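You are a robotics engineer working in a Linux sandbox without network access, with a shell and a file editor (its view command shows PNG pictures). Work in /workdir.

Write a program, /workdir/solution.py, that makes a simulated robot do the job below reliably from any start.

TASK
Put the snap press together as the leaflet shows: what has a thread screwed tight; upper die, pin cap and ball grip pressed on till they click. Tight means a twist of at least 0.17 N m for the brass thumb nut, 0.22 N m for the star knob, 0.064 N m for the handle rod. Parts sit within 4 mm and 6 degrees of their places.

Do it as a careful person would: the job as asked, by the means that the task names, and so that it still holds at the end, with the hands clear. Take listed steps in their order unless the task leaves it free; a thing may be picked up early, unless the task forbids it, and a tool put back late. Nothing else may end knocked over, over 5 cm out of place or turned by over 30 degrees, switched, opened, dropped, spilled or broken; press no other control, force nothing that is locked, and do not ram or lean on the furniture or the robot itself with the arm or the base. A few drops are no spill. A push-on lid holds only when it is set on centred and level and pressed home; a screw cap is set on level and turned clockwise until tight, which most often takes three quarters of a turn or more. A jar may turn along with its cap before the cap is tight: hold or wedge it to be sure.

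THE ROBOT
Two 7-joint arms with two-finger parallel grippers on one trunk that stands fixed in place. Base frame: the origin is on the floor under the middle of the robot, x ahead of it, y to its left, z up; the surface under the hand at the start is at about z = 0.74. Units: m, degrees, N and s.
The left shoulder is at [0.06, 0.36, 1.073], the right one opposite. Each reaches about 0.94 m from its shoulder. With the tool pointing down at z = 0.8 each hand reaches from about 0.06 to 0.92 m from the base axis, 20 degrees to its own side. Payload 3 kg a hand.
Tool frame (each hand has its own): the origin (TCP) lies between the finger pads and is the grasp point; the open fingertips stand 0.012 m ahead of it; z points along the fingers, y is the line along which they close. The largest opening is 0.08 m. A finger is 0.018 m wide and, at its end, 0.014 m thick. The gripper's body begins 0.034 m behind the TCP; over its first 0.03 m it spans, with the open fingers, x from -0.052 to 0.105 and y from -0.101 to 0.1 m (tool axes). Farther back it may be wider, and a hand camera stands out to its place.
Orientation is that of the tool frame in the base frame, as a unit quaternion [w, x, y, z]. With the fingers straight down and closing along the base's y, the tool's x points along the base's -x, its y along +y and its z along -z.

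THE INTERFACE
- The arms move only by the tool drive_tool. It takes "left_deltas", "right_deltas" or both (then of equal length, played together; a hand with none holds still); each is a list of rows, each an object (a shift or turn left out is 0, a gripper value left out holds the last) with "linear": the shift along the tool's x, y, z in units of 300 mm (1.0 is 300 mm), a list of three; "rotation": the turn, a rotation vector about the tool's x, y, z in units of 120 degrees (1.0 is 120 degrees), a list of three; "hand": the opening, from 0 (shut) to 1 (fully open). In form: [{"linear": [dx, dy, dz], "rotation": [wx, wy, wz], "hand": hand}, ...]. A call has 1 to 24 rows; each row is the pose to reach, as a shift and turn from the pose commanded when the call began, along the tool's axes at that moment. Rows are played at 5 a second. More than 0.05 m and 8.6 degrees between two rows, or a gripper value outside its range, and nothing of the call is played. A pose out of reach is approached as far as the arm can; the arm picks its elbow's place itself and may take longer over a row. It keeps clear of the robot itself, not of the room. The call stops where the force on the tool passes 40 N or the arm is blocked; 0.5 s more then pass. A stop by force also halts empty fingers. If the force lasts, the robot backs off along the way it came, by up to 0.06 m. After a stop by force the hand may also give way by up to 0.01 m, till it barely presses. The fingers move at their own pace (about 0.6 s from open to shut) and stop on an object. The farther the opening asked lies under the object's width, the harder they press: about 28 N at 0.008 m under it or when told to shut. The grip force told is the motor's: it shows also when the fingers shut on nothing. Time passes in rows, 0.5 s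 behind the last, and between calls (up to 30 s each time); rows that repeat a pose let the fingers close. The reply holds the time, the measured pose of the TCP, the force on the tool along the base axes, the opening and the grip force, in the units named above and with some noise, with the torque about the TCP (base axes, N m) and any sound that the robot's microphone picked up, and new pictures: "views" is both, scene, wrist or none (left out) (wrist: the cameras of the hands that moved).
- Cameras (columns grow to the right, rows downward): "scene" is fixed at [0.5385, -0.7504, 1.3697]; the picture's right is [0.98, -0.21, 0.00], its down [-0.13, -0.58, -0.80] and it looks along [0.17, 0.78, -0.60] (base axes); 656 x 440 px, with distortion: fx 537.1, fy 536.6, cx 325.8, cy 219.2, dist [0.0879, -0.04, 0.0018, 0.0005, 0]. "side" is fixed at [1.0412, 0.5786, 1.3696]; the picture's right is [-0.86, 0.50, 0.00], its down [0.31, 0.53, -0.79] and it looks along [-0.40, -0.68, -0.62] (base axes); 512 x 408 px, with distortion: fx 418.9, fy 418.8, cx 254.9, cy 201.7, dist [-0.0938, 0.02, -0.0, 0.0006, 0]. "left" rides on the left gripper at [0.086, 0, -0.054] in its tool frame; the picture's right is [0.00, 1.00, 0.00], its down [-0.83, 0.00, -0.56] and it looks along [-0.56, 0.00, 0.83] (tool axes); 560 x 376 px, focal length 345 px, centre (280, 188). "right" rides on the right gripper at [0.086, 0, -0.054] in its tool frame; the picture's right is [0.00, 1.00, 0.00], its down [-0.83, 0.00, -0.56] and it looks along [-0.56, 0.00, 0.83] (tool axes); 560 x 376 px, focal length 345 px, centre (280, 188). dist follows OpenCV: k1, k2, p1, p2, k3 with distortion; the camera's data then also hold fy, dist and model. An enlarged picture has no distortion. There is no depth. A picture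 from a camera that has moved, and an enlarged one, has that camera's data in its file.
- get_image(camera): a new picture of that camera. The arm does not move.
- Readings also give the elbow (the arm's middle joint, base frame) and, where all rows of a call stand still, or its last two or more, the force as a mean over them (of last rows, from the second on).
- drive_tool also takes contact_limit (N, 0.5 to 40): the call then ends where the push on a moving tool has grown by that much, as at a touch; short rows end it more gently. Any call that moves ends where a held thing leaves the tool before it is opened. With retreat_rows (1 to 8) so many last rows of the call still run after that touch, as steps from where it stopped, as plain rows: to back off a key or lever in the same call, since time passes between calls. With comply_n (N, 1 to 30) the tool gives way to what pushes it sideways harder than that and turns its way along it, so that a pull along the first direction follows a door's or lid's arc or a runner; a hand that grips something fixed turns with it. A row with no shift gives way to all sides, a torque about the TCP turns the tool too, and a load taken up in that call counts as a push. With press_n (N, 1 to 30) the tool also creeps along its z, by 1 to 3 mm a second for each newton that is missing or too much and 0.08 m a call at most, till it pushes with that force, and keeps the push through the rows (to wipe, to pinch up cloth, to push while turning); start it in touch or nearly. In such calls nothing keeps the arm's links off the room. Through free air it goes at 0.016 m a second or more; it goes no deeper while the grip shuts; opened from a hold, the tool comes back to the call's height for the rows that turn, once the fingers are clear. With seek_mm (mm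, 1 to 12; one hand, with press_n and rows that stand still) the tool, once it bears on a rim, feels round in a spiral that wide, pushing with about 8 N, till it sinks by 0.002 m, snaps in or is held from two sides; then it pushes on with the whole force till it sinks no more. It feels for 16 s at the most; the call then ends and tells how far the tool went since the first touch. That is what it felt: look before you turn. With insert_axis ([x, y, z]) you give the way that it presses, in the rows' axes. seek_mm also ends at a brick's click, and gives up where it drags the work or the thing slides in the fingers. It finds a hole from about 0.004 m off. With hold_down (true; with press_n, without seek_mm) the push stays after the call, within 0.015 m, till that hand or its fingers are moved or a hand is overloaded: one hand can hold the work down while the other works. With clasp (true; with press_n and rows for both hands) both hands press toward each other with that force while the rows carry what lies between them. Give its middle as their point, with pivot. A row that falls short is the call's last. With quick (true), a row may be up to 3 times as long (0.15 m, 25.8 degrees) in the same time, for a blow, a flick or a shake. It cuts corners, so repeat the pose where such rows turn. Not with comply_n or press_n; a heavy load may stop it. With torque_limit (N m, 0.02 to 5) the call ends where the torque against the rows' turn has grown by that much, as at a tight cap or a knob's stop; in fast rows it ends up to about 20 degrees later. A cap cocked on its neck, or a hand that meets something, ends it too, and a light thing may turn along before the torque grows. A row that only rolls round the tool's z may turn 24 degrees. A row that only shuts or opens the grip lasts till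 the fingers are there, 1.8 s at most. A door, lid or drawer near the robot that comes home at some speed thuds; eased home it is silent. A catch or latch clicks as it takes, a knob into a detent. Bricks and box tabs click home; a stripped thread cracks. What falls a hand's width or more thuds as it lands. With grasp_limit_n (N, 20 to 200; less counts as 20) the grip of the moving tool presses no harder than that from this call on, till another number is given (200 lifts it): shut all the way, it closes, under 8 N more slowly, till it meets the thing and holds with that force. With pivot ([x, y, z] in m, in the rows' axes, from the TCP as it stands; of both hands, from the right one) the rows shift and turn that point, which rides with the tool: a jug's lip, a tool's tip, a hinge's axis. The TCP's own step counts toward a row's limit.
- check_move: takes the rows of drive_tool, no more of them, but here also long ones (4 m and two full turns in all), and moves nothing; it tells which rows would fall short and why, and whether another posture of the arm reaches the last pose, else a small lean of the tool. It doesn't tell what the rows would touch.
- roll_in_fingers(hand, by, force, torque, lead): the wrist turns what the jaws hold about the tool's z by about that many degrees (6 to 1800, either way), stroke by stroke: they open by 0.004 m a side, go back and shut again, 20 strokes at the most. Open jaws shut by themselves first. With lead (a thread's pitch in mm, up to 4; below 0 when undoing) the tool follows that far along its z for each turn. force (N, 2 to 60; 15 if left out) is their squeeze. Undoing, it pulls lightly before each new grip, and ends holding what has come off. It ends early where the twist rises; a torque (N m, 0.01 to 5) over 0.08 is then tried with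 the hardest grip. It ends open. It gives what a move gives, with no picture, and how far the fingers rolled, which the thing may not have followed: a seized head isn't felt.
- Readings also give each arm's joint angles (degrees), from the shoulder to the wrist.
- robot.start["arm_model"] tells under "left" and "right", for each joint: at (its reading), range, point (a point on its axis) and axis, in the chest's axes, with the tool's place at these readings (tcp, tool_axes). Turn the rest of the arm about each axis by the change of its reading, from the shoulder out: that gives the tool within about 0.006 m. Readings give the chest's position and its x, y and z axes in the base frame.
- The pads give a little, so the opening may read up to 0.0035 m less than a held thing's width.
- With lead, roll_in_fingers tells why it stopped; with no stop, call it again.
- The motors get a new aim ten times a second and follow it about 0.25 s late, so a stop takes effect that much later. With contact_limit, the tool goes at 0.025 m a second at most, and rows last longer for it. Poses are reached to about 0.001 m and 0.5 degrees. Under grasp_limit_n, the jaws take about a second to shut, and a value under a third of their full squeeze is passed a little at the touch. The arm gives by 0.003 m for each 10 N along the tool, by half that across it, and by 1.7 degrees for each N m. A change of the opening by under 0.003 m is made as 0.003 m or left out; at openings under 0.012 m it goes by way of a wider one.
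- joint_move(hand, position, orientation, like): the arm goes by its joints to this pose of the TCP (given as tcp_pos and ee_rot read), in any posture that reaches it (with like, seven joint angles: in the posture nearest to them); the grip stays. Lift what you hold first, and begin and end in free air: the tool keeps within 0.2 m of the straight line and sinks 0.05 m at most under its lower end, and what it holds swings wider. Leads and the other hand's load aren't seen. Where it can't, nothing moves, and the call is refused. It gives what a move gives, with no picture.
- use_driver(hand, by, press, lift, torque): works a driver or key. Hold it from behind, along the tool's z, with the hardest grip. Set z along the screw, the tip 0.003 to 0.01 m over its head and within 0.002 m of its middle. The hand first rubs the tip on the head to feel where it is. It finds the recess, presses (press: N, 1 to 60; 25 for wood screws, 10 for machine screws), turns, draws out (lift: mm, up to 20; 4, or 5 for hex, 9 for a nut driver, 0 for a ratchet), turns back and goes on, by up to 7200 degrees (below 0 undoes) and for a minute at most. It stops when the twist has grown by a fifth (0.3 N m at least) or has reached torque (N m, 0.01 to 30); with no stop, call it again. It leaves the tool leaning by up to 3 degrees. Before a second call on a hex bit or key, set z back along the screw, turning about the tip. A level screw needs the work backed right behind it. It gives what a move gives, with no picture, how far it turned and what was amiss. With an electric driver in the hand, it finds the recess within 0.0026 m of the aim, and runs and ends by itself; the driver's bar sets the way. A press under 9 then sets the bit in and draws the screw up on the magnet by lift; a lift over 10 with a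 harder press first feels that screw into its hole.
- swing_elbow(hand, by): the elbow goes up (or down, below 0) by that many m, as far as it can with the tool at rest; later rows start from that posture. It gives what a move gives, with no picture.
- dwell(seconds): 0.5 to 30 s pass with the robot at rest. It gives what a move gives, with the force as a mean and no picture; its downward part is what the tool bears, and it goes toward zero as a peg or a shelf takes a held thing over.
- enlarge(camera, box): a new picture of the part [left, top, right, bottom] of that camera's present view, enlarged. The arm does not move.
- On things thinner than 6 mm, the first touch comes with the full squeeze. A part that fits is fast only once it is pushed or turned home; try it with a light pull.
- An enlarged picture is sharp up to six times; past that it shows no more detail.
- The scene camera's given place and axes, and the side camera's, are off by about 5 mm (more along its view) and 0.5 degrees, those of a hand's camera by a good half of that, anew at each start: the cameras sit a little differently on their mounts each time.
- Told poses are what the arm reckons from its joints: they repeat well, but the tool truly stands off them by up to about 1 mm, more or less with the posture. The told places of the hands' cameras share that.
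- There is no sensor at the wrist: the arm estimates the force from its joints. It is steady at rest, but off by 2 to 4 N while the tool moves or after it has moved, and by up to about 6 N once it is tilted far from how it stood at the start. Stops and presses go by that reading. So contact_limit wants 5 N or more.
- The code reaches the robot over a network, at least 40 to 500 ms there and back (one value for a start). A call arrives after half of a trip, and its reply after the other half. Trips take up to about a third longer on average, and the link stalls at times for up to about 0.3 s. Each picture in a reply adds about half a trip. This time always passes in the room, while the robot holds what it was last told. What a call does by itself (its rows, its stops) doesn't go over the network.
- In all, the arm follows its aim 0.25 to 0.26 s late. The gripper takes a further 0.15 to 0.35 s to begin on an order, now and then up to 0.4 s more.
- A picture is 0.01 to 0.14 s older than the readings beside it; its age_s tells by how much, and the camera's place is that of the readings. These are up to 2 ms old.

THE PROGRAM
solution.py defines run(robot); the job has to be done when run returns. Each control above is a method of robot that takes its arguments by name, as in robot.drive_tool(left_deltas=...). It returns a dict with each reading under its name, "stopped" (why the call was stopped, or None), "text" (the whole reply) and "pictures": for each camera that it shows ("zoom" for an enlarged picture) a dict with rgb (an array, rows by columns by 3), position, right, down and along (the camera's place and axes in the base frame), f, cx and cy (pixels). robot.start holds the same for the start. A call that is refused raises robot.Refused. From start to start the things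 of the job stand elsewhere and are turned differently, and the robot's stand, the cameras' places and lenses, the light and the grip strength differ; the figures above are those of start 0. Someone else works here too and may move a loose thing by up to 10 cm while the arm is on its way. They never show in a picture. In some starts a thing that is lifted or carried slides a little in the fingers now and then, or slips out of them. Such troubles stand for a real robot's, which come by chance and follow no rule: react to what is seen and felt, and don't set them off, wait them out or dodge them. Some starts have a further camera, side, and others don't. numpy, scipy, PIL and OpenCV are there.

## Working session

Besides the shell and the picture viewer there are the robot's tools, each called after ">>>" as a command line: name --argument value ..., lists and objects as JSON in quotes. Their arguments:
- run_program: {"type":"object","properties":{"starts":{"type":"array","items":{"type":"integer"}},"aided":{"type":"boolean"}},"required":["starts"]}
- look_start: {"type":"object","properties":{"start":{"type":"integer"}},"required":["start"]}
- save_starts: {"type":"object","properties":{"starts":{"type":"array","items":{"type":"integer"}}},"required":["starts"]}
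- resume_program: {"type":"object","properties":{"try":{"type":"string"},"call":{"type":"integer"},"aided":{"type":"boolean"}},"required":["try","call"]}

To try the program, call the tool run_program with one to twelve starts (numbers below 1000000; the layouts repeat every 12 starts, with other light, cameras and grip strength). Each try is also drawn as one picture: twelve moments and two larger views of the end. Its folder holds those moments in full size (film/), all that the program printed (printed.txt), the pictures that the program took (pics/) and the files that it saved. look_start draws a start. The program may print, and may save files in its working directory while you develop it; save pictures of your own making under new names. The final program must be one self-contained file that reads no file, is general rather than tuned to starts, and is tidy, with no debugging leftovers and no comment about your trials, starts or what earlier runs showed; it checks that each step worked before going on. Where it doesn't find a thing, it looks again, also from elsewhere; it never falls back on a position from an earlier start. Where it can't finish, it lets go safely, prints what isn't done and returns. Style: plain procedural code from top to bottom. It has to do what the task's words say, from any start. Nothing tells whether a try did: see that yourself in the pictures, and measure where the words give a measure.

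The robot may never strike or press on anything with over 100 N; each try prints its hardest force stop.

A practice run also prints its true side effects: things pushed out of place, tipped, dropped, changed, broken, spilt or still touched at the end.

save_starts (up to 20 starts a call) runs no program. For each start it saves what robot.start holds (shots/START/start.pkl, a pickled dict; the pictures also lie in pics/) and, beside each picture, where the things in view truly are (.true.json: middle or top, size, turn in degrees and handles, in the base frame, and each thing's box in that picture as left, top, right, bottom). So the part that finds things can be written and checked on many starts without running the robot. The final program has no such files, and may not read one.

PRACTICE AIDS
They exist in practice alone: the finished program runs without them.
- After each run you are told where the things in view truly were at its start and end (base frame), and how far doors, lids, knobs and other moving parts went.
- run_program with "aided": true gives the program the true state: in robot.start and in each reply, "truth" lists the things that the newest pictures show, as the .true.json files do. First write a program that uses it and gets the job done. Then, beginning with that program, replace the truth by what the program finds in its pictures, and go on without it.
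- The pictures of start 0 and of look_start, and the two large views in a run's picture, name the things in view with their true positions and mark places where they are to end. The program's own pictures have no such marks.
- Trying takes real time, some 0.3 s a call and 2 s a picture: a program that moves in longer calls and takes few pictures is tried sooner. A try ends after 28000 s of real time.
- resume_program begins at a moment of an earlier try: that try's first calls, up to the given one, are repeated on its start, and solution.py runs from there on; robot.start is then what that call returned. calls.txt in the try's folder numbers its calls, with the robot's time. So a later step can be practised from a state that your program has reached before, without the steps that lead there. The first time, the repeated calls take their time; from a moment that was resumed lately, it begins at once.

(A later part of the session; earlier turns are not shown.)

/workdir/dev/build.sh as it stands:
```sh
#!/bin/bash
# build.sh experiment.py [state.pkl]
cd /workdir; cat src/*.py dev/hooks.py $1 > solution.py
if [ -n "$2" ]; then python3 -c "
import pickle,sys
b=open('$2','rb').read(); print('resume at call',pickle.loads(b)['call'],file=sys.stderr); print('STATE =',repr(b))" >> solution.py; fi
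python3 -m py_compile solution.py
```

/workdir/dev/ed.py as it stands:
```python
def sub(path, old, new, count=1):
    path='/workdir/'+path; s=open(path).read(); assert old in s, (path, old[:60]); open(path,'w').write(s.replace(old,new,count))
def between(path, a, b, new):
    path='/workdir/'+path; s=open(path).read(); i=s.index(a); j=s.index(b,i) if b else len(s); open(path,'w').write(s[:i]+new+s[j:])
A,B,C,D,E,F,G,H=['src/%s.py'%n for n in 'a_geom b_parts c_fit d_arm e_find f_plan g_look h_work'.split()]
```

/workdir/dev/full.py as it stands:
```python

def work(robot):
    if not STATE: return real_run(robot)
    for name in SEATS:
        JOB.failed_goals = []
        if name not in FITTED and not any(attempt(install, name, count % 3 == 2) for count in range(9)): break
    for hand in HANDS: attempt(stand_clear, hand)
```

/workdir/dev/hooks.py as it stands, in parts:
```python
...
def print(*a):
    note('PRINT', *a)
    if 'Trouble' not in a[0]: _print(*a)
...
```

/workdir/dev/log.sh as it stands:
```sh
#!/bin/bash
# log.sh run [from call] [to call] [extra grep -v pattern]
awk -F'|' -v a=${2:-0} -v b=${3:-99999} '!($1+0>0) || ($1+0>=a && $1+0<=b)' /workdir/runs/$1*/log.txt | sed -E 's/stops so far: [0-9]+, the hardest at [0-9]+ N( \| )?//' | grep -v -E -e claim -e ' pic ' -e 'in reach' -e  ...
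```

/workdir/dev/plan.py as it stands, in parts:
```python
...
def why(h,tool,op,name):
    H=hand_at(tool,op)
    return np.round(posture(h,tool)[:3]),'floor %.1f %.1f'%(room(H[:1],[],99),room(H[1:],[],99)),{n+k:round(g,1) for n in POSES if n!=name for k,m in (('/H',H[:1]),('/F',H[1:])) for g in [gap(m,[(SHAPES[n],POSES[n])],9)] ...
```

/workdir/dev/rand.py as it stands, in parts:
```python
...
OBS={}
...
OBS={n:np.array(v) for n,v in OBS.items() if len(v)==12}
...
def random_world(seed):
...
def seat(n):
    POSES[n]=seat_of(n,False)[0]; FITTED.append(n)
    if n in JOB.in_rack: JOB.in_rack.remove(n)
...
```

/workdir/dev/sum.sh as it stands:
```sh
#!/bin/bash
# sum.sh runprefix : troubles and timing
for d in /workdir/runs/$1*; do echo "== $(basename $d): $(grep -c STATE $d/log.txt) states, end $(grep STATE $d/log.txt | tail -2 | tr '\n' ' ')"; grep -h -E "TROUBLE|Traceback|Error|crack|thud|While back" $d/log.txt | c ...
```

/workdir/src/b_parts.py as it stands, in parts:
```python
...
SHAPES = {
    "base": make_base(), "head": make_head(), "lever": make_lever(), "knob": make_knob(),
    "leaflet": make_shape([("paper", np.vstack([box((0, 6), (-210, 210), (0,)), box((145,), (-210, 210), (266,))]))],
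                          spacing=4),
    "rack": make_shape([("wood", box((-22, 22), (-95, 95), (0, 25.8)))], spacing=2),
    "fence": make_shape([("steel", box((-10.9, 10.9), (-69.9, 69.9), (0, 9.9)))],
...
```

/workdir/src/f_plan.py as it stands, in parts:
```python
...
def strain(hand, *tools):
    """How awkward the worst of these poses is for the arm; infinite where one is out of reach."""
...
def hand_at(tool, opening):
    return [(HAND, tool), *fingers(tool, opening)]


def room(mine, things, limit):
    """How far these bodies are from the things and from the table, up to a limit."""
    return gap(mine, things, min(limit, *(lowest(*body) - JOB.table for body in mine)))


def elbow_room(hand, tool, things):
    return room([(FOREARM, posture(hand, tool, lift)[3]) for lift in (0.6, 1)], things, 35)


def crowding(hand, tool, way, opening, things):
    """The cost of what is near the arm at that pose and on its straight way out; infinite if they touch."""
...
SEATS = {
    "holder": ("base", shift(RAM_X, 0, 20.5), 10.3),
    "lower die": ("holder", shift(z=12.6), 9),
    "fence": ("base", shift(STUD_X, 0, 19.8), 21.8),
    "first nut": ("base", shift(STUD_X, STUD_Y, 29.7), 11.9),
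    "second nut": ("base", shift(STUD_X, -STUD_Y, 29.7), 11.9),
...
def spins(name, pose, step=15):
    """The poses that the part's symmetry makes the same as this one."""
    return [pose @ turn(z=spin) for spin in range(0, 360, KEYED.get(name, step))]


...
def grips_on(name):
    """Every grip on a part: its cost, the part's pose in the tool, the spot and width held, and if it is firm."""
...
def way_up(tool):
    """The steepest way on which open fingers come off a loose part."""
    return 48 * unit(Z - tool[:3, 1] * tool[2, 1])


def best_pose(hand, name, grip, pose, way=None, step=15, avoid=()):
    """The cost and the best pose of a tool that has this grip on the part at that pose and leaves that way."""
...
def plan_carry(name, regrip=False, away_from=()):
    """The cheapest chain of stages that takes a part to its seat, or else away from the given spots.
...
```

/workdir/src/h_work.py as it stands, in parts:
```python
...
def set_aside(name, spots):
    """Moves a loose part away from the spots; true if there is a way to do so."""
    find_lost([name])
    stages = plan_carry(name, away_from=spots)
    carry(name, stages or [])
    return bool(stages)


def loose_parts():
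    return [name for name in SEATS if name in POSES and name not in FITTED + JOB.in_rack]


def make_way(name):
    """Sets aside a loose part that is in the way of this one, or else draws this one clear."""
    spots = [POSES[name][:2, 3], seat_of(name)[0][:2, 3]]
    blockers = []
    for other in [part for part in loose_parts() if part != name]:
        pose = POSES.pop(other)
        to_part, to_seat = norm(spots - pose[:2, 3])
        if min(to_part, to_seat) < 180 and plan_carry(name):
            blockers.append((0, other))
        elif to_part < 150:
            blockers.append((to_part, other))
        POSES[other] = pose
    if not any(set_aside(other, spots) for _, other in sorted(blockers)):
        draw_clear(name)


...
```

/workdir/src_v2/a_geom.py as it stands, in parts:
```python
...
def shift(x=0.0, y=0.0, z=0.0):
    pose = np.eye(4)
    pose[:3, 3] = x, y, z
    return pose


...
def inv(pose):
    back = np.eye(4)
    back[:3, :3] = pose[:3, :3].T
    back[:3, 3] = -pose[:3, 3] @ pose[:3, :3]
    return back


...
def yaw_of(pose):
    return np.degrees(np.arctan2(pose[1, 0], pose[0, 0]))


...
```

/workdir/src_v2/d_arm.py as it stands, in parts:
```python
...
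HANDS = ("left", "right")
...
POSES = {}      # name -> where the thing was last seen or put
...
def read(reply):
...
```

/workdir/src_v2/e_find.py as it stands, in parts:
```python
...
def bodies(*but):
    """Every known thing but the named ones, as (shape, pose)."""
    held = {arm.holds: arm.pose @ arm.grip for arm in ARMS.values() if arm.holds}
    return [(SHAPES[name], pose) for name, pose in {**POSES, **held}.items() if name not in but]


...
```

```bash
cd /workdir; cat > /tmp/t1.py <<'E'
import sys; sys.argv=['x']; __name__='y'
exec(open('/workdir/dev/rand.py').read())
for seed in (14,42,36):
    random_world(seed)
    for n in SEATS:
        if n=='spacer': break
        seat(n)
    print(seed,POSES['base'][:2,3],POSES['spacer'][:2,3],yaw_of(POSES['spacer']))
    ok=[]
    for g in grips_on('spacer'):
        c,t=best_pose('left','spacer',g,POSES['spacer'])
        if c<np.inf: ok.append((round(c),g.lean,round(g.width),g.spot))
    print(ok)
    for g in grips_on('spacer'):
      for sp in spins('spacer',POSES['spacer']):
        t=sp@inv(g.pose)
        if strain('left',t)<np.inf and room(hand_at(t,g.width+9),bodies('spacer'),9)>0.6:
            print('  ',g.lean,round(g.width),g.spot,t[:3,2].round(2),'strain',round(strain('left',t),0),strain('left',t,shift(*way_up(t))@t),'crowd',crowding('left',t,way_up(t),g.width+9,bodies('spacer')),'elbow',round(elbow_room('left',t,bodies('spacer'))),why('left',t,g.width+9,'spacer'))
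E
OMP_NUM_THREADS=1 python3 /tmp/t1.py 2>&1 | cut -c1-250 | head -50
```

```text
14 [762.    18.64] [925.42 161.93] 34.66359410370061
[]
   58 32 (0, 0, 33) [ 0.6  -0.6  -0.53] strain 50.0 51.25818727012969 crowd inf elbow 0 (array([  4.,  31., 139.]), 'floor 14.7 24.4', {})
   58 32 (0, 0, 33) [ 0.6  -0.6  -0.53] strain 43.0 44.35083995443735 crowd inf elbow 0 (array([  8.,  31., 138.]), 'floor 14.7 24.4', {})
   -40 36 (0, 0, 33) [ 0.52 -0.37 -0.77] strain 41.0 40.561270689889696 crowd inf elbow 4 (array([ 1., 33.,  2.]), 'floor 9.1 24.4', {})
   58 36 (0, 0, 33) [ 0.69 -0.49 -0.53] strain 59.0 60.564194062933055 crowd inf elbow 0 (array([  8.,  20., 144.]), 'floor 14.7 24.4', {})
   58 36 (0, 0, 33) [ 0.69 -0.49 -0.53] strain 51.0 52.68250489264761 crowd inf elbow 0 (array([ 12.,  20., 142.]), 'floor 14.7 24.4', {})
   -40 38 (0, 0, 33) [ 0.58 -0.28 -0.77] strain 41.0 41.50438702987729 crowd inf elbow 2 (array([ 4., 27., 19.]), 'floor 9.1 24.4', {})
   40 39 (0, 0, 33) [ 0.62 -0.17 -0.77] strain 55.0 55.43154265766284 crowd inf elbow 6 (array([   6.,   25., -140.]), 'floor 36.2 24.4', {})
   40 39 (0, 0, 33) [ 0.62 -0.17 -0.77] strain 48.0 48.152130932036044 crowd inf elbow 7 (array([  11.,   24., -141.]), 'floor 36.2 24.4', {})
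   50 39 (0, 0, 33) [ 0.74 -0.2  -0.64] strain 68.0 67.76028404415909 crowd inf elbow 0 (array([   9.,   11., -145.]), 'floor 24.2 24.4', {})
   40 39 (0, 0, 33) [ 0.64 -0.06 -0.77] strain 46.0 46.067049531914755 crowd inf elbow 0 (array([   5.,   26., -119.]), 'floor 36.2 24.4', {})
   40 39 (0, 0, 33) [ 0.64 -0.06 -0.77] strain 38.0 38.626723743377354 crowd inf elbow 0 (array([  10.,   25., -118.]), 'floor 36.2 24.4', {})
   50 39 (0, 0, 33) [ 0.76 -0.07 -0.64] strain 53.0 52.890673561118234 crowd inf elbow -22 (array([   9.,   13., -106.]), 'floor 24.2 24.4', {})
   50 39 (0, 0, 33) [ 0.76 -0.07 -0.64] strain 45.0 45.44329715247807 crowd inf elbow -21 (array([  14.,   12., -104.]), 'floor 24.2 24.4', {})
   40 38 (0, 0, 33) [ 0.64  0.05 -0.77] strain 43.0 43.167170142899955 crowd inf elbow 0 (array([   3.,   30., -100.]), 'floor 36.2 24.4', {})
   40 38 (0, 0, 33) [ 0.64  0.05 -0.77] strain 36.0 36.3038577491423 crowd inf elbow 0 (array([  7.,  29., -99.]), 'floor 36.2 24.4', {})
   50 38 (0, 0, 33) [ 0.76  0.06 -0.64] strain 46.0 46.19861829529681 crowd inf elbow -4 (array([  8.,  19., -82.]), 'floor 24.2 24.4', {})
   50 38 (0, 0, 33) [ 0.76  0.06 -0.64] strain 39.0 38.97662572471842 crowd inf elbow -6 (array([ 12.,  19., -80.]), 'floor 24.2 24.4', {})
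   58 38 (0, 0, 33) [ 0.85  0.07 -0.53] strain 51.0 50.88816011597292 crowd inf elbow -19 (array([  8.,  15., -57.]), 'floor 14.7 24.4', {'spring/H': np.float64(5.0)})
   58 38 (0, 0, 33) [ 0.85  0.07 -0.53] strain 43.0 43.296465544276394 crowd inf elbow -16 (array([ 13.,  14., -54.]), 'floor 14.7 24.4', {'spring/H': np.float64(2.4)})
   40 36 (0, 0, 33) [ 0.62  0.16 -0.77] strain 38.0 38.16169548885284 crowd inf elbow 0 (array([  2.,  36., -84.]), 'floor 36.2 24.4', {})
   50 32 (0, 0, 33) [ 0.7   0.32 -0.64] strain 40.0 39.98511475649658 crowd inf elbow 0 (array([  1.,  39., -59.]), 'floor 24.2 24.4', {'base/H': np.float64(7.3)})
   58 32 (0, 0, 33) [ 0.77  0.35 -0.53] strain 41.0 40.74321026741064 crowd inf elbow 0 (array([  0.,  37., -48.]), 'floor 14.7 24.4', {'base/H': np.float64(3.9)})
42 [761.61  36.27] [906.54 115.96] -0.9852934132763933
[]
   58 38 (0, 0, 33) [ 0.41 -0.74 -0.53] strain 49.0 49.87441053537922 crowd inf elbow 10 (array([  1.,  45., 133.]), 'floor 14.7 24.4', {})
   50 39 (0, 0, 33) [ 0.48 -0.6  -0.64] strain 47.0 47.911285979191774 crowd inf elbow 2 (array([  6.,  35., 150.]), 'floor 24.2 24.4', {})
   50 39 (0, 0, 33) [ 0.48 -0.6  -0.64] strain 40.0 41.29022261431538 crowd inf elbow 2 (array([ 10.,  35., 149.]), 'floor 24.2 24.4', {})
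   58 39 (0, 0, 33) [ 0.53 -0.66 -0.53] strain 38.0 39.511376401401805 crowd inf elbow 0 (array([  9.,  33., 136.]), 'floor 14.7 24.4', {})
   58 39 (0, 0, 33) [ 0.53 -0.66 -0.53] strain 32.0 32.73828833484432 crowd inf elbow 0 (array([ 12.,  33., 135.]), 'floor 14.7 24.4', {'collar/H': np.float64(8.7)})
   -40 39 (0, 0, 33) [ 0.49 -0.42 -0.77] strain 31.0 31.21039560480218 crowd inf elbow 9 (array([ 6., 33., -3.]), 'floor 9.1 24.4', {'base/H': np.float64(3.1), 'collar/H': np.float64(1.3)})
   58 39 (0, 0, 33) [ 0.64 -0.56 -0.53] strain 45.0 46.18298122926275 crowd inf elbow 0 (array([ 14.,  22., 140.]), 'floor 14.7 24.4', {'base/H': np.float64(4.3)})
   58 39 (0, 0, 33) [ 0.64 -0.56 -0.53] strain 37.0 38.42469746111564 crowd inf elbow 0 (array([ 18.,  22., 138.]), 'floor 14.7 24.4', {'base/H': np.float64(6.0)})
36 [752.48  23.04] [896.98  77.17] -1.411692119516985
[]
   58 38 (0, 0, 33) [ 0.41 -0.74 -0.53] strain 48.0 48.98598181553522 crowd inf elbow 0 (array([  1.,  43., 134.]), 'floor 14.7 24.4', {'collar/H': np.float64(5.2)})
```

```bash
cd /workdir; cat > /tmp/t1.py <<'E'
import sys; sys.argv=['x']; __name__='y'
exec(open('/workdir/dev/rand.py').read())
for seed in (14,42,36,28,34):
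    random_world(seed)
    for n in SEATS:
        if n=='spacer': break
        seat(n)
    print(seed,POSES['base'][:2,3],POSES['spacer'][:2,3],yaw_of(POSES['spacer']))
    for o in loose_parts():
        if o=='spacer': continue
        P=POSES.pop(o)
        c=min(best_pose(h,'spacer',g,POSES['spacer'])[0] for g in grips_on('spacer') for h in HANDS)
        POSES[o]=P
        if c<np.inf: print('  without',o,P[:2,3].round(),round(c))
print({n:(v[:,:2].min(0).round(),v[:,:2].max(0).round()) for n,v in OBS.items()})
print((OBS['spacer']-OBS['base'])[:,:2].round())
E
OMP_NUM_THREADS=1 python3 /tmp/t1.py 2>&1 | cut -c1-1250 | head -50
```

```text
14 [762.    18.64] [925.42 161.93] 34.66359410370061
  without head [677. 168.] 45
  without ram [738. 250.] 61
42 [761.61  36.27] [906.54 115.96] -0.9852934132763933
  without head [677. 185.] 33
36 [752.48  23.04] [896.98  77.17] -1.411692119516985
  without head [687. 172.] 49
28 [787.64  32.53] [910.32  91.45] 33.92712155041301
34 [757.63  43.07] [913.93  94.45] 8.409945089476684
{'base': (array([726., -28.]), array([806., 129.])), 'holder': (array([ 637., -179.]), array([867., -23.])), 'fence': (array([ 561., -272.]), array([598., -87.])), 'spacer': (array([805.,  87.]), array([925., 275.])), 'head': (array([612., 134.]), array([738., 259.])), 'collar': (array([839., 105.]), array([932., 346.])), 'spring': (array([749., 153.]), array([851., 352.])), 'ram': (array([661., 210.]), array([874., 382.])), 'lever': (array([571., 216.]), array([678., 348.])), 'first nut': (array([ 565., -165.]), array([776.,  -8.])), 'second nut': (array([ 582., -283.]), array([735., -73.])), 'knob': (array([694., 182.]), array([939., 443.])), 'cap': (array([ 548., -337.]), array([ 766., -114.])), 'rack': (array([ 795., -301.]), array([ 858., -170.]))}
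[[157. 152.]
 [132.  96.]
 [ 63. 143.]
 [181. 110.]
 [142. 113.]
 [142. 173.]
 [125. 182.]
 [137. 127.]
 [127. 147.]
 [ 48. 116.]
 [137. 132.]
 [177. 139.]]
```

```bash
cd /workdir; python3 - <<'E'
exec(open('dev/ed.py').read())
sub(H,'''        if min(to_part, to_seat) < 180 and plan_carry(name):''','''        if min(to_part, to_seat) < 130 + 3 * SHAPES[other].radius and plan_carry(name):''')
sub(H,'''set_aside(other, spots) for _, other in sorted(blockers)''','''set_aside(other, spots + [POSES[other][:2, 3]]) for _, other in sorted(blockers)''')
E
(OMP_NUM_THREADS=1 python3 dev/rand.py 14 15 spacer,head; OMP_NUM_THREADS=1 python3 dev/rand.py 36 37 spacer,head ) & (OMP_NUM_THREADS=1 python3 dev/rand.py 42 43 spacer,head;  OMP_NUM_THREADS=1 python3 dev/rand.py 28 29 spacer,head); wait
```

```text
42 [762.  36.] ['aside:head']
14 [762.  19.] ['aside:head', 'spacer t30']
28 [788.  33.] ['pullr', 'aside:collar', 'drag:spacer[13. 22.]']
36 [752.  23.] ['aside:head', 'spacer t25']
```

```bash
cd /workdir; for r in 033 034; do dev/sum.sh $r; done; ls runs | tail -12
```

```text
== 033_start121: 18 states, end 947|1835 STATE ball 951|1845 STATE end 
587|1182 TROUBLE the upper die does not click
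615|1232 TROUBLE the right arm cannot follow its way
== 033_start125: 18 states, end 853|1724 STATE ball 857|1734 STATE end 
311|688 TROUBLE the collar does not show in its place
== 033_start126: 18 states, end 1007|1737 STATE ball 1012|1748 STATE end 
37|78 TROUBLE the lower die is not where it was
373|699 TROUBLE the collar does not show in its place
709|1266 TROUBLE the pin cannot be passed on as it is held
753|1324 TROUBLE the pin slipped out of the fingers
== 033_start127: 18 states, end 1129|1943 STATE ball 1131|1949 STATE end 
218|461 TROUBLE the hand was stopped while it turned the second nut
344|642 TROUBLE the second nut cannot be found
500|930 TROUBLE the collar does not show in its place
535|980 TROUBLE the knob is not where it was
== 034_start128: 18 states, end 1054|2045 STATE ball 1058|2054 STATE end 
327|700 TROUBLE the collar does not show in its place
352|746 TROUBLE the knob slipped out of the fingers
544|1157 TROUBLE the spring is not where it was
817|1615 TROUBLE the pin slipped out of the fingers
== 034_start129: 18 states, end 1180|2445 STATE ball 1184|2456 STATE end 
352|776 TROUBLE there is no way to carry the collar
429|919 TROUBLE the collar does not show in its place
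543|1176 TROUBLE row 1 steps farther than a row can; nothing moved
875|1805 TROUBLE the pin cannot be passed on as it is held
888|1826 TROUBLE the pin slipped out of the fingers
1085|2235 TROUBLE row 1 steps farther than a row can; nothing moved
== 034_start130: 18 states, end 869|1569 STATE ball 872|1576 STATE end 
299|593 TROUBLE the collar does not show in the hand
315|611 TROUBLE the collar does not show in its place
== 034_start131: 18 states, end 790|1595 STATE ball 794|1605 STATE end 
278|608 TROUBLE the collar does not show in its place
031_start123
032_start123
033_start121
033_start125
033_start126
033_start127
034_start128
034_start129
034_start130
034_start131
035_start127
035_start129
```

```bash
cd /workdir; dev/log.sh 033_start126 680 790 'close_in'; echo; dev/log.sh 034_start128 785 850 'close_in|press'; echo; dev/log.sh 034_start129 850 920 'close_in|press'
```

```text
683|1222 press base 0.73 [0.65 0.19 0.05] [-0.    0.25 -0.31]
683|1222 press head 0.73 [-0.02  0.01 -0.03] [-0.   -0.   -0.19]
683|1222 grip 0.88 [-0.13 -0.55  0.45 -0.03  1.99 -0.08]
686|1227 slide [-0.3   0.13 21.94] [-0.6  2.  -0.7]
687|1229 slide [-0.1   0.03  2.44] [-0.3  0.4 -2. ]
688|1230 slide [0.2  0.23 0.44] [-2.   1.4  3. ]
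692|1234 press base 0.72 [-0.08  0.15 -0.49] [0.01 0.28 0.16]
692|1234 press head 0.66 [-0.06  0.03  0.02] [-0.    0.    0.05]
692|1234 SEATED lever (0.76 0.76 0.76 0.38 0.36 0.24 0.25 0.22 0.21) [ 0.25 -0.2   0.37 -0.03 -0.46 -0.3 ]
692|1234 STATE lever
692|1234 PLAN pin 289.61 ([ 796.83 -202.86] (right 50 8 False) (left -40 16 True))
705|1259 take pin 0.42 [ 797.8  -204.13  743.88    0.     -0.      3.68] [ 0.97 -1.27 -0.12  0.   -0.   -0.  ]
708|1264 gripped 7.20 8 [-0.6  0.6  6.5]
709|1266 TROUBLE the pin cannot be passed on as it is held
712|1270 PLAN pin 228.91 ((right None 8.20 False) (left -50 16 True))
712|1270 meet at [ 640. -100.  820.] [-0.    0.71 -0.71] [-0.   -0.71 -0.71]
737|1302 grip 0.48 [-0.47  0.32 -1.24 -0.04 -1.09 -0.01]
738|1302 meeting 0.47 [-0.73 -0.63  0.72 -0.06 -0.53  0.11]
738|1302 both 0.47 [ 0.2  -0.13 -0.33 -0.17  0.39  0.13]
741|1306 gripped 14.90 16 [-2.2  4.1  0.4]
743|1310 seating pin [ 0.41 -0.56 -0.72] [-0.03 -0.8   0.6 ]
753|1324   > drive_tool {} stopped in row 8 (left hand): the held thing left the tool
753|1324 TROUBLE the pin slipped out of the fingers
773|1351 examine pin ((0.59 115 [-0.15  0.99  0.09]) (0.59 113 [-0.15  0.98  0.09]) (0.59 112 [-0.15  0.99  0.09]) (0.58 111 [-0.15  0.98  0.09]) (0.60 120 [-0.15  0.98  0.09])) [615.49 -80.78 741.14]
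773|1351 PLAN pin 166.63 ([615.49 -80.78] (right 0 8 False) (left 0 16 True))
783|1371 take pin 0.80 [614.74 -81.82 743.53 -71.25  61.54  78.03] [-0.74 -1.03 -0.27  0.08  0.05 -0.08]
786|1376 gripped 6.70 8 [0.1 0.4 1.8]
787|1377 meet at [640.   0. 820.] [ 0.    0.71 -0.71] [ 0.   -0.71 -0.71]

785|1558 grip 0.77 [ 0.04 -0.57 -0.31  0.1   1.85  0.08]
788|1564 slide [-0.35  0.18 21.75] [-1.4  1.4  0.1]
789|1566 slide [-0.15 -0.02  3.15] [-1.   0.8  0. ]
790|1568 slide [0.15 0.18 0.35] [-2.3  1.   6.3]
794|1572 SEATED lever (0.76 0.76 0.76 0.40 0.30 0.26 0.25 0.25 0.27) [ 0.19 -0.07  0.42 -0.36 -0.22  0.38]
794|1572 STATE lever
794|1572 PLAN pin 291.95 ([ 820.61 -271.48] (right 50 8 False) (left -50 16 True))
803|1592 take pin 0.71 [ 823.48 -269.85  743.5    -0.      0.    -21.43] [ 2.87  1.63 -0.5  -0.    0.    0.  ]
806|1597 gripped 7.00 8 [-0.6  0.8  6.6]
807|1600 meet at [640. 200. 820.] [-0.18  0.71 -0.68] [-0.18 -0.71 -0.68]
817|1615   > drive_tool {} stopped in row 6 (right hand): the held thing left the tool
817|1615 TROUBLE the pin slipped out of the fingers
837|1643 examine pin ((0.60 194 [0.97 0.21 0.09]) (0.60 193 [0.97 0.21 0.09]) (0.60 193 [0.97 0.21 0.09]) (0.60 192 [0.97 0.21 0.09]) (0.60 194 [0.97 0.21 0.1 ])) [600.1  -25.77 741.35]
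837|1643 PLAN pin 167.58 ([600.1  -25.77] (right 0 8 False) (left 0 16 True))
843|1658 take pin 0.65 [ 598.36  -26.15  742.97 -115.05  -12.21 -126.  ] [-1.74 -0.38 -0.83 -0.03  0.05 -0.03]
846|1663 gripped 7.00 8 [0.  0.9 1.2]
847|1665 meet at [ 640. -100.  820.] [ 0.    0.71 -0.71] [ 0.   -0.71 -0.71]

851|1758 grip 0.80 [ 0.57 -0.06 -0.47  0.01  0.48 -0.13]
854|1764 slide [ 0.1   0.28 21.46] [-0.4  0.5  0.6]
855|1766 slide [-0.   -0.42  2.86] [ 1.2  0.9 -1.5]
856|1768 slide [-0.1  -0.32  0.16] [-1.9  1.1  3.8]
860|1772 SEATED lever (0.76 0.76 0.76 0.33 0.27 0.27 0.27 0.25 0.39) [ 0.52 -0.2  -0.03 -0.07 -0.68 -0.04]
860|1772 STATE lever
860|1772 PLAN pin 283.10 ([ 859.36 -194.09] (right 50 8 False) (left -40 16 True))
871|1796 take pin 0.69 [ 856.57 -192.79  744.04   -0.     -0.     -2.14] [-2.8   1.3   0.04  0.   -0.   -0.  ]
874|1802 gripped 6.50 8 [ 0.  -0.1  2.7]
875|1805 TROUBLE the pin cannot be passed on as it is held
878|1811 PLAN pin 217.43 ((right None 7.50 False) (left -50 16 True))
878|1811 meet at [640.   0. 820.] [ 0.18  0.71 -0.68] [ 0.18 -0.71 -0.68]
888|1826   > drive_tool {} stopped in row 5 (right hand): the held thing left the tool
888|1826 TROUBLE the pin slipped out of the fingers
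906|1853 examine pin ((0.65 217 [0.42 0.9  0.09]) (0.65 217 [0.42 0.9  0.09]) (0.65 215 [0.42 0.9  0.09]) (0.65 213 [0.42 0.9  0.09]) (0.65 211 [0.42 0.9  0.09])) [664.14 -25.84 745.05]
906|1853 PLAN pin 166.15 ([664.14 -25.84] (right 0 8 False) (left 0 16 True))
909|1862 take pin 0.60 [664.41 -25.64 743.77 -47.45  74.94  51.96] [ 0.27  0.2  -0.04  0.1   0.04 -0.11]
912|1868 gripped 6.50 8 [-0.4  1.3  0.5]
913|1870 meet at [640.   0. 820.] [ 0.    0.71 -0.71] [ 0.   -0.71 -0.71]
```

```bash
cd /workdir; (OMP_NUM_THREADS=1 ONLY="pin,cap,upper die" python3 dev/plan.py 0 1 2 3 4 5 > /tmp/a.txt &  OMP_NUM_THREADS=1 ONLY="pin,cap,upper die" python3 dev/plan.py 6 7 8 9 10 11 >/tmp/b.txt; wait); cat /tmp/a.txt /tmp/b.txt; grep -h "PLAN pin" runs/03[34]*/log.txt | cut -c1-120
```

```text
0 upper  c408 r0*>l-21*>r-7 t15; pin c65 r-40; cap c20 r0; 
1 upper  c414 r-7*>l-30*>r-14 t15; pin c50 r-30; cap c20 r0; 
2 upper  c414 r-7*>l-21*>r-7 t15; pin c63 r-40; cap c20 r0; 
3 upper  c413 r-7*>l-21*>r-7 t16; pin c224 r-21*>l0 t14; cap c20 r0; 
4 upper  c408 r0*>l-21*>r-7 t15; pin c57 r-30; cap c20 r0; 
5 upper  c413 r-7*>l-21*>r-7 t15; pin c93 r-50; cap c20 r0; 
6 upper  c408 r0*>l-21*>r-7 t19; pin c214 r-21*>l0 t12; cap c31 r-14; 
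7 upper  c408 r0*>l-21*>r-7 t15; pin c225 r-21*>l0 t13; cap c20 r0; 
8 upper  c414 r-7*>l-21*>r-7 t15; pin c217 r-21*>l0 t12; cap c20 r0; 
9 upper  c426 r-21*>l-21*>r-7 t15; pin c229 r-30*>l0 t16; cap c28 r-7; 
10 upper  c408 r0*>l-21*>r-7 t15; pin c80 r-50; cap c20 r0; 
11 upper  c409 r0*>l-30*>r-14 t15; pin c65 r-40; cap c20 r0; 
761|1470 PLAN pin 50.06 ([ 841.4  -295.33] (right -30 16 True))
674|1368 PLAN pin 99.37 ([ 841.09 -223.53] (right -50 16 True))
692|1234 PLAN pin 289.61 ([ 796.83 -202.86] (right 50 8 False) (left -40 16 True))
712|1270 PLAN pin 228.91 ((right None 8.20 False) (left -50 16 True))
773|1351 PLAN pin 166.63 ([615.49 -80.78] (right 0 8 False) (left 0 16 True))
906|1567 PLAN pin 284.95 ([ 809.49 -269.68] (right 50 8 False) (left -50 16 True))
794|1572 PLAN pin 291.95 ([ 820.61 -271.48] (right 50 8 False) (left -50 16 True))
837|1643 PLAN pin 167.58 ([600.1  -25.77] (right 0 8 False) (left 0 16 True))
860|1772 PLAN pin 283.10 ([ 859.36 -194.09] (right 50 8 False) (left -40 16 True))
878|1811 PLAN pin 217.43 ((right None 7.50 False) (left -50 16 True))
906|1853 PLAN pin 166.15 ([664.14 -25.84] (right 0 8 False) (left 0 16 True))
687|1236 PLAN pin 82.86 ([ 811.11 -309.92] (right -50 16 True))
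609|1228 PLAN pin 64.56 ([ 828.21 -260.53] (right -40 16 True))
```

```bash
cd /workdir; dev/build.sh dev/full.py
```

```text
(no output)
```

>>> run_program --starts '[132,134,135,140]'

```text
start 132: the program ran to its end; ended at 1666 s after 902 calls; force stops 0; side effects: none; picture: runs/036_start132/film.png
truly, at the start (base frame, m): press base middle [0.747, -0.028, 0.818], turned -84.0 degrees; die holder middle [0.715, -0.159, 0.75], turned -109.0 degrees; cupped lower die middle [0.831, -0.232, 0.767], turned -100.0 degrees; cloth fence middle [0.576, -0.148, 0.745], turned -93.0 degrees; square spacer middle [0.904, 0.124, 0.757], turned -77.0 degrees; press head middle [0.612, 0.147, 0.787], turned -77.0 degrees; clamp collar middle [0.887, 0.184, 0.744], turned -87.0 degrees; return spring middle [0.801, 0.182, 0.752], turned -82.0 degrees; press ram middle [0.69, 0.293, 0.78], turned -87.0 degrees; lever block middle [0.6, 0.264, 0.758], turned -86.0 degrees; pivot pin middle [0.815, -0.321, 0.772], turned -100.0 degrees; brass thumb nut middle [0.591, -0.042, 0.747], turned -92.0 degrees; brass thumb nut middle [0.63, -0.157, 0.747], turned -89.0 degrees; star knob middle [0.706, 0.237, 0.75], turned -72.0 degrees; brass upper die middle [0.823, -0.276, 0.769], turned -100.0 degrees; pin cap middle [0.708, -0.291, 0.747], turned -110.0 degrees
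truly, at the end (base frame, m): press base middle [0.746, -0.028, 0.818], turned -84.0 degrees; die holder middle [0.702, -0.032, 0.771], turned -108.0 degrees; cupped lower die middle [0.702, -0.032, 0.783], turned -90.0 degrees; cloth fence middle [0.734, -0.03, 0.765], turned -84.0 degrees; square spacer middle [0.796, -0.023, 0.822], turned -175.0 degrees; press head middle [0.749, -0.027, 0.887], turned -85.0 degrees; clamp collar middle [0.796, -0.023, 0.879], turned -63.0 degrees; return spring middle [0.702, -0.031, 0.887], turned -32.0 degrees; press ram middle [0.702, -0.031, 0.869], turned 56.0 degrees; lever block middle [0.719, -0.029, 0.927], turned -86.0 degrees; pivot pin middle [0.74, -0.027, 0.921], turned 5.0 degrees; brass thumb nut middle [0.739, -0.081, 0.777], turned -96.0 degrees; brass thumb nut middle [0.728, 0.023, 0.777], turned -6.0 degrees; star knob middle [0.796, -0.023, 0.893], turned 135.0 degrees; brass upper die middle [0.702, -0.031, 0.826], turned -41.0 degrees; pin cap middle [0.742, -0.053, 0.921], turned -175.0 degrees
The snap press is put together.

start 134: the program ran to its end; ended at 1472 s after 805 calls; force stops 0; side effects: none; picture: runs/036_start134/film.png
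truly, at the start (base frame, m): press base middle [0.742, 0.014, 0.818], turned -75.0 degrees; die holder middle [0.717, -0.163, 0.75], turned -62.0 degrees; cupped lower die middle [0.861, -0.202, 0.767], turned -111.0 degrees; cloth fence middle [0.568, -0.131, 0.745], turned -84.0 degrees; square spacer middle [0.805, 0.157, 0.757], turned -120.0 degrees; press head middle [0.636, 0.172, 0.787], turned -74.0 degrees; clamp collar middle [0.91, 0.154, 0.744], turned -123.0 degrees; return spring middle [0.821, 0.271, 0.752], turned -113.0 degrees; press ram middle [0.874, 0.28, 0.78], turned -57.0 degrees; lever block middle [0.6, 0.265, 0.758], turned -99.0 degrees; pivot pin middle [0.829, -0.286, 0.772], turned -111.0 degrees; brass thumb nut middle [0.635, -0.164, 0.747], turned -70.0 degrees; brass thumb nut middle [0.634, -0.215, 0.747], turned -104.0 degrees; star knob middle [0.836, 0.218, 0.75], turned -71.0 degrees; brass upper die middle [0.845, -0.244, 0.769], turned -111.0 degrees; pin cap middle [0.699, -0.337, 0.747], turned -57.0 degrees
truly, at the end (base frame, m): press base middle [0.742, 0.014, 0.818], turned -75.0 degrees; die holder middle [0.698, 0.002, 0.771], turned -46.0 degrees; cupped lower die middle [0.713, -0.028, 0.77], turned -92.0 degrees; cloth fence middle [0.729, 0.01, 0.765], turned -75.0 degrees; square spacer middle [0.79, 0.026, 0.822], turned 104.0 degrees; press head middle [0.744, 0.014, 0.887], turned -76.0 degrees; clamp collar middle [0.791, 0.026, 0.879], turned 47.0 degrees; return spring middle [0.699, 0.002, 0.887], turned -158.0 degrees; press ram middle [0.699, 0.002, 0.869], turned 52.0 degrees; lever block middle [0.715, 0.007, 0.928], turned -75.0 degrees; pivot pin middle [0.736, 0.013, 0.921], turned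 15.0 degrees; brass thumb nut middle [0.716, 0.061, 0.777], turned 20.0 degrees; brass thumb nut middle [0.742, -0.04, 0.777], turned -75.0 degrees; star knob middle [0.79, 0.026, 0.893], turned 140.0 degrees; brass upper die middle [0.699, 0.002, 0.826], turned -37.0 degrees; pin cap middle [0.743, -0.012, 0.921], turned 14.0 degrees
The snap press is put together.

start 135: the program ran to its end; ended at 1634 s after 900 calls; force stops 0; side effects: none; picture: runs/036_start135/film.png
truly, at the start (base frame, m): press base middle [0.742, 0.099, 0.818], turned -91.0 degrees; die holder middle [0.867, -0.023, 0.75], turned -98.0 degrees; cupped lower die middle [0.805, -0.115, 0.767], turned -76.0 degrees; cloth fence middle [0.594, -0.087, 0.745], turned -96.0 degrees; square spacer middle [0.923, 0.209, 0.757], turned -76.0 degrees; press head middle [0.668, 0.244, 0.787], turned -88.0 degrees; clamp collar middle [0.93, 0.336, 0.744], turned -62.0 degrees; return spring middle [0.804, 0.308, 0.752], turned -122.0 degrees; press ram middle [0.685, 0.348, 0.78], turned -88.0 degrees; lever block middle [0.62, 0.348, 0.758], turned -99.0 degrees; pivot pin middle [0.827, -0.202, 0.772], turned -76.0 degrees; brass thumb nut middle [0.776, -0.022, 0.747], turned -91.0 degrees; brass thumb nut middle [0.717, -0.18, 0.747], turned -98.0 degrees; star knob middle [0.767, 0.413, 0.75], turned -122.0 degrees; brass upper die middle [0.816, -0.159, 0.769], turned -76.0 degrees; pin cap middle [0.548, -0.114, 0.747], turned -88.0 degrees
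truly, at the end (base frame, m): press base middle [0.742, 0.099, 0.818], turned -91.0 degrees; die holder middle [0.697, 0.1, 0.771], turned -49.0 degrees; cupped lower die middle [0.697, 0.1, 0.783], turned -75.0 degrees; cloth fence middle [0.729, 0.098, 0.765], turned -91.0 degrees; square spacer middle [0.792, 0.098, 0.822], turned 179.0 degrees; press head middle [0.745, 0.1, 0.887], turned -92.0 degrees; clamp collar middle [0.792, 0.098, 0.879], turned -79.0 degrees; return spring middle [0.697, 0.101, 0.887], turned -92.0 degrees; press ram middle [0.697, 0.101, 0.869], turned 55.0 degrees; lever block middle [0.714, 0.101, 0.928], turned -93.0 degrees; pivot pin middle [0.736, 0.1, 0.921], turned 178.0 degrees; brass thumb nut middle [0.73, 0.151, 0.777], turned -46.0 degrees; brass thumb nut middle [0.728, 0.047, 0.777], turned -91.0 degrees; star knob middle [0.792, 0.098, 0.893], turned 157.0 degrees; brass upper die middle [0.697, 0.101, 0.826], turned -47.0 degrees; pin cap middle [0.735, 0.075, 0.921], turned 179.0 degrees
The snap press is put together.

start 140: the program ran to its end; ended at 1921 s after 1055 calls; force stops 0; side effects: none; picture: runs/036_start140/film.png
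truly, at the start (base frame, m): press base middle [0.778, -0.018, 0.818], turned -93.0 degrees; die holder middle [0.637, -0.04, 0.75], turned -79.0 degrees; cupped lower die middle [0.855, -0.186, 0.767], turned -112.0 degrees; cloth fence middle [0.568, -0.261, 0.745], turned -103.0 degrees; square spacer middle [0.905, 0.129, 0.757], turned -63.0 degrees; press head middle [0.738, 0.156, 0.787], turned -100.0 degrees; clamp collar middle [0.908, 0.244, 0.744], turned -81.0 degrees; return spring middle [0.851, 0.271, 0.752], turned -76.0 degrees; press ram middle [0.668, 0.257, 0.78], turned -89.0 degrees; lever block middle [0.571, 0.218, 0.758], turned -92.0 degrees; pivot pin middle [0.822, -0.27, 0.772], turned -112.0 degrees; brass thumb nut middle [0.575, -0.094, 0.747], turned -75.0 degrees; brass thumb nut middle [0.647, -0.169, 0.747], turned -52.0 degrees; star knob middle [0.796, 0.354, 0.75], turned -124.0 degrees; brass upper die middle [0.838, -0.228, 0.769], turned -112.0 degrees; pin cap middle [0.701, -0.262, 0.747], turned -121.0 degrees
truly, at the end (base frame, m): press base middle [0.759, -0.012, 0.818], turned -93.0 degrees; die holder middle [0.715, -0.01, 0.771], turned -101.0 degrees; cupped lower die middle [0.715, -0.01, 0.783], turned -86.0 degrees; cloth fence middle [0.746, -0.012, 0.765], turned -93.0 degrees; square spacer middle [0.809, -0.015, 0.822], turned -3.0 degrees; press head middle [0.762, -0.012, 0.887], turned -93.0 degrees; clamp collar middle [0.809, -0.015, 0.879], turned 137.0 degrees; return spring middle [0.715, -0.01, 0.887], turned -64.0 degrees; press ram middle [0.715, -0.009, 0.869], turned 37.0 degrees; lever block middle [0.731, -0.01, 0.927], turned -94.0 degrees; pivot pin middle [0.753, -0.011, 0.921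], turned -3.0 degrees; brass thumb nut middle [0.743, -0.063, 0.777], turned -70.0 degrees; brass thumb nut middle [0.749, 0.04, 0.777], turned 7.0 degrees; star knob middle [0.809, -0.015, 0.893], turned -173.0 degrees; brass upper die middle [0.715, -0.009, 0.826], turned -46.0 degrees; pin cap middle [0.751, -0.037, 0.922], turned 177.0 degrees
The snap press is put together.
```

```bash
cd /workdir; dev/sum.sh 036; dev/log.sh 036_start134 0 65 'close_in'; grep STATE runs/036_start134/log.txt | tr '\n' ' '
```

```text
== 036_start132: 18 states, end 898|1657 STATE ball 902|1666 STATE end 
197|433 TROUBLE the grip on the spacer failed
323|644 TROUBLE the collar does not show in its place
575|1112 TROUBLE the upper die cannot be put in place as it is held
== 036_start134: 18 states, end 801|1463 STATE ball 805|1472 STATE end 
195|415 TROUBLE the spacer is not where it was
305|597 TROUBLE the collar does not show in its place
== 036_start135: 18 states, end 895|1624 STATE ball 900|1634 STATE end 
717|1304 TROUBLE the pin does not show in its place
855|1567 TROUBLE the left hand has no clear way
== 036_start140: 18 states, end 1051|1912 STATE ball 1055|1921 STATE end 
367|731 TROUBLE the collar does not show in its place
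832|1528 TROUBLE the rod does not go in
850|1552 TROUBLE the rod does not go in
866|1578 TROUBLE the rod does not show in the hand
879|1598   > drive_tool {} heard: thud | stopped in row 6 (right hand): the held thing left the tool; the commanded pose is now the measured one
879|1598 TROUBLE the rod slipped out of the fingers
907|1638 TROUBLE the rod slipped out of the fingers
6|5 PLAN holder 8.41 ([ 717.69 -163.3 ] (right 0 30 True))
12|41 take holder 0.57 [ 717.51 -161.89  739.44    0.      0.      0.  ] [-0.18  1.41 -0.56  0.    0.    0.  ]
15|46 gripped 29.20 30 [-0.8 -0.3 -0.4]
16|47 seating holder [-0. -0. -1.] [-0.35 -0.94  0.  ]
20|52 press base 0.80 [-0.61  2.31 -0.74] [-0.05 -0.16 -0.19]
20|52 grip 0.70 [-0.15  0.34  0.13  0.09  1.18 -0.01]
23|56 slide [-0.08  0.05  7.26] [-0.6 -0.9  0.2]
24|57 slide [ 0.12 -0.05  3.16] [-0.4 -0.7 -0.1]
25|60   > drive_tool {'contact_limit': 7} stopped in row 7 (right hand): touch
25|60 slide [-0.08  0.05  0.76] [-0.9 -1.1  0.7]
29|63 press base 0.76 [ 0.25 -0.04  0.13] [-0.03 -0.08  0.06]
29|63 SEATED holder (0.75 0.74 0.74 0.27) [ 0.56 -0.16 -0.02 -0.28  0.65  0.  ]
29|63 STATE holder
29|63 PLAN lower die 27.58 ([ 861.13 -202.15] (right -14 17 True))
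32|68 take lower die 0.64 [ 859.61 -201.78  757.69   -0.     -0.    -20.62] [-1.52  0.37  0.69  0.   -0.    0.  ]
35|73 gripped 16.00 17 [-0.8 -0.3  0.4]
36|74 seating lower die [ 0.1   0.22 -0.97] [-0.42 -0.88 -0.24]
41|82 press base 0.59 [-0.23  0.25  0.57] [-0.34 -0.   -0.14]
41|82 press holder 0.64 [ 0.28  0.52 -0.2 ] [-0.    0.    0.09]
41|82 grip 0.51 [ 0.17  0.34  0.3   0.05 -0.79 -0.01]
44|86 slide [ 0.05 -0.38  6.84] [-1.  -0.7  2.1]
45|87 slide [-0.25 -0.48  2.14] [-1.9 -0.3 -0.1]
46|89 slide [-0.45 -0.38 -0.26] [-2.1 -0.4  3.5]
50|92 press base 0.63 [ 0.05 -0.32 -0.63] [ 0.02 -0.11  0.08]
50|92 press holder 0.63 [0.09 0.53 0.08] [-0.    0.    0.01]
50|92 SEATED lower die (0.67 0.66 0.24 0.20) [-0.21 -0.11 -0.3  -0.32  0.49  0.  ]
50|92 STATE lower die
50|92 PLAN fence 14.76 ([ 568.51 -130.9 ] (left -14 21.80 True))
58|108 travel again [-2.18  0.73 -0.17]
61|110 take fence 0.83 [ 569.48 -132.24  739.71    0.     -0.      5.87] [ 0.97 -1.34 -0.29  0.    0.    0.05]
64|115 gripped 21.40 21.80 [ 0.  -0.6  1.4]
65|116 seating fence [ 0.06 -0.23 -0.97] [-0.24  0.94 -0.24]
29|63 STATE holder 50|92 STATE lower die 78|134 STATE fence 135|272 STATE first nut 187|400 STATE second nut 238|484 STATE spacer 262|523 STATE head 317|613 STATE collar 384|773 STATE knob 405|807 STATE spring 465|902 STATE ram 593|1094 STATE upper die 620|1140 STATE lever 650|1196 STATE pin 715|1279 STATE cap 764|1412 STATE rod 801|1463 STATE ball 805|1472 STATE end 
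```

```bash
cd /workdir; ls runs/036_start134 | grep -v view; ls runs/036_start134/film; cat dev/show.py; sed -n 1,60p dev/lib.py; grep -B3 -E "SEATED|press base" runs/036_start134/log.txt | grep -E " pic " | awk '{printf "%s %s %s; ", $1,$3,substr($4,1,1)}'
```

```text
calls.txt
film
film.png
fits.pkl
log.txt
pics
printed.txt
solution.py
state_ball.pkl
state_cap.pkl
state_collar.pkl
state_end.pkl
state_fence.pkl
state_first_nut.pkl
state_head.pkl
state_holder.pkl
state_knob.pkl
state_lever.pkl
state_lower_die.pkl
state_pin.pkl
state_ram.pkl
state_rod.pkl
state_second_nut.pkl
state_spacer.pkl
state_spring.pkl
state_upper_die.pkl
00_0s.png
01_57s.png
02_106s.png
03_157s.png
04_227s.png
05_325s.png
06_508s.png
07_702s.png
08_868s.png
09_1020s.png
10_1255s.png
11_1472s.png
# show.py run [who-filter] [from call] [to call]: overlays of the fits
exec(open('/workdir/dev/lib.py').read())
ALL={**SHAPES,'FINGER':FINGER,'HAND':HAND}
def fits_of(d): return pickle.load(open(d+'/fits.pkl','rb'))
def sights_of(d,f): return [(load('%s/%s.view'%(d,n)),fr,[(ALL[k],p) for k,p in m],[(ALL[k],p) for k,p in o]) for n,fr,m,o in f['sights']]
def overlay(sight,pose,text=''):
    v,fr,m,o=sight; B=[(s,fr@pose@p) for s,p in m]
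    px=np.vstack([outline(v,*b,B[:k]+B[k+1:]+o,most=300)[1] for k,b in enumerate(B)])
    return draw(v,np.vstack([px]*(1+500//max(1,len(px)))),text)
if __name__=='__main__':
    d=glob.glob('/workdir/runs/'+sys.argv[1]+'*')[0]; who=sys.argv[2] if len(sys.argv)>2 else ''; lo,hi=(list(map(int,sys.argv[3:5]))+[0,9999][len(sys.argv[3:5]):])
    ims=[]
    for f in fits_of(d):
        if any(w in f['who'] for w in who.split(',')) and lo<=f['call']<=hi:
            S=sights_of(d,f)
            for s in S[:1] if 'press' in f['who'] else S[-1:]: ims.append(overlay(s,f['result'][0],'%s %d %.2f'%(f['who'],f['call'],f['result'][1])))
    print(len(ims)); ims=ims[-12:]; mont(ims,3 if len(ims)>4 else 2 if len(ims)!=3 else 3,sc=1 if len(ims)<=9 else .9)
import glob,os,sys,pickle,time
for _f in sorted(glob.glob('/workdir/src/*.py')): exec(compile(open(_f).read(),_f,'exec'))
np.set_printoptions(precision=2,suppress=True,linewidth=170)
MOUNT.update(left=np.eye(4),right=np.eye(4))
def six(T): return np.r_[T[:3,3],rotvec(T)]
def load(f,mount=True):
    d=pickle.load(open(f,'rb'))
    v=SimpleNamespace(hand=d['hand'],told=d['told'],f=d['f'],centre=d['centre'],width=d['width'],name=os.path.basename(f)[:-5]); v.tool=v.told@inv(CAMERA)
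    if mount: MOUNT.update(d['mount'])
    v.other=d['other']; v.blockers=fingers(v.tool,v.width)+fingers(*d['other'])+[(HAND,d['other'][0])]
    prepare(v,cv2.imdecode(d['png'],1)[:,:,::-1]); return v
def draw(v,px=(),text=''):
    im=(255*(v.image[:,:,::-1]/255.)**.6).astype(np.uint8).copy()
    for u in px: cv2.circle(im,(int(round(u[0])),int(round(u[1]))),1 if len(px)<500 else 0,(0,0,255),-1)
    im=im[::-1,::-1].copy(); cv2.putText(im,v.name+' '+text,(3,14),0,.5,(0,255,255)); return im
def mont(ims,cols,out='/workdir/pics/m1.png',sc=1):
    ims=[cv2.resize(i,(int(560*sc),int(376*sc)),interpolation=cv2.INTER_AREA) for i in ims]
    while len(ims)%cols: ims.append(ims[0]*0)
    cv2.imwrite(out,np.vstack([np.hstack(ims[i:i+cols]) for i in range(0,len(ims),cols)]))
def last(): return sorted(glob.glob('/workdir/runs/*'))[-1]
import json
TN={'press base':'base','die holder':'holder','cupped lower die':'lower die','cloth fence':'fence','square spacer':'spacer','press head':'head','clamp collar':'collar','return spring':'spring','press ram':'ram','lever block':'lever','pivot pin':'pin','brass thumb nut':'nut','star knob':'knob','brass upper die':'upper die','pin cap':'cap'}
def truth(s):
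    out={}
    for f in glob.glob('/workdir/shots/%d/pics/*.true.json'%(s%12)):
        for t in json.load(open(f))['things']:
            if t['name'] in TN: out[TN[t['name']],tuple(t['centre'])]=shift(t['centre'][0]*1000,t['centre'][1]*1000,t['foot_top_z'][0]*1000)@turn(z=t['yaw']+90)
    return [(k[0],v) for k,v in out.items()]
JOB.in_rack=list(RACKED); JOB.table=740.
19|52 p008 r; 20|52 p009 r; 28|63 p010 r; 29|63 p011 r; 40|82 p013 r; 41|82 p014 r; 49|92 p015 r; 50|92 p016 r; 68|123 p018 l; 69|123 p019 l; 77|134 p020 l; 78|134 p021 l; 91|157 p023 l; 92|157 p024 l; 134|272 p025 l; 135|272 p026 l; 150|297 p028 r; 151|297 p029 r; 186|400 p030 r; 187|400 p031 r; 225|464 p038 l; 226|464 p039 l; 237|484 p040 l; 238|484 p041 l; 252|510 p043 l; 253|510 p044 l; 261|523 p045 l; 262|523 p046 l; 295|586 p049 l; 296|586 p050 l; 304|597 p051 l; 305|597 p052 l; 328|636 p056 l; 329|636 p057 l; 383|773 p058 l; 384|773 p059 l; 396|798 p061 l; 397|798 p062 l; 404|807 p063 l; 405|807 p064 l; 455|887 p068 r; 456|887 p069 r; 464|902 p070 r; 465|902 p071 r; 553|1041 p077 r; 554|1041 p078 r; 562|1056 p079 l; 563|1056 p080 l; 567|1062 p081 r; 568|1062 p082 r; 592|1094 p083 r; 593|1094 p084 r; 610|1128 p086 l; 611|1128 p087 l; 619|1140 p088 l; 620|1140 p089 l; 640|1182 p091 r; 641|1182 p092 r; 649|1196 p093 r; 650|1196 p094 r; 680|1242 p096 l; 681|1242 p097 l; 685|1248 p098 r; 686|1248 p099 r; 714|1279 p100 r; 715|1279 p101 r; 734|1312 p103 r; 735|1312 p104 r; 763|1412 p105 r; 764|1412 p106 r; 778|1441 p108 r; 779|1441 p109 r; 800|1463 p110 r; 801|1463 p111 r; 
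```

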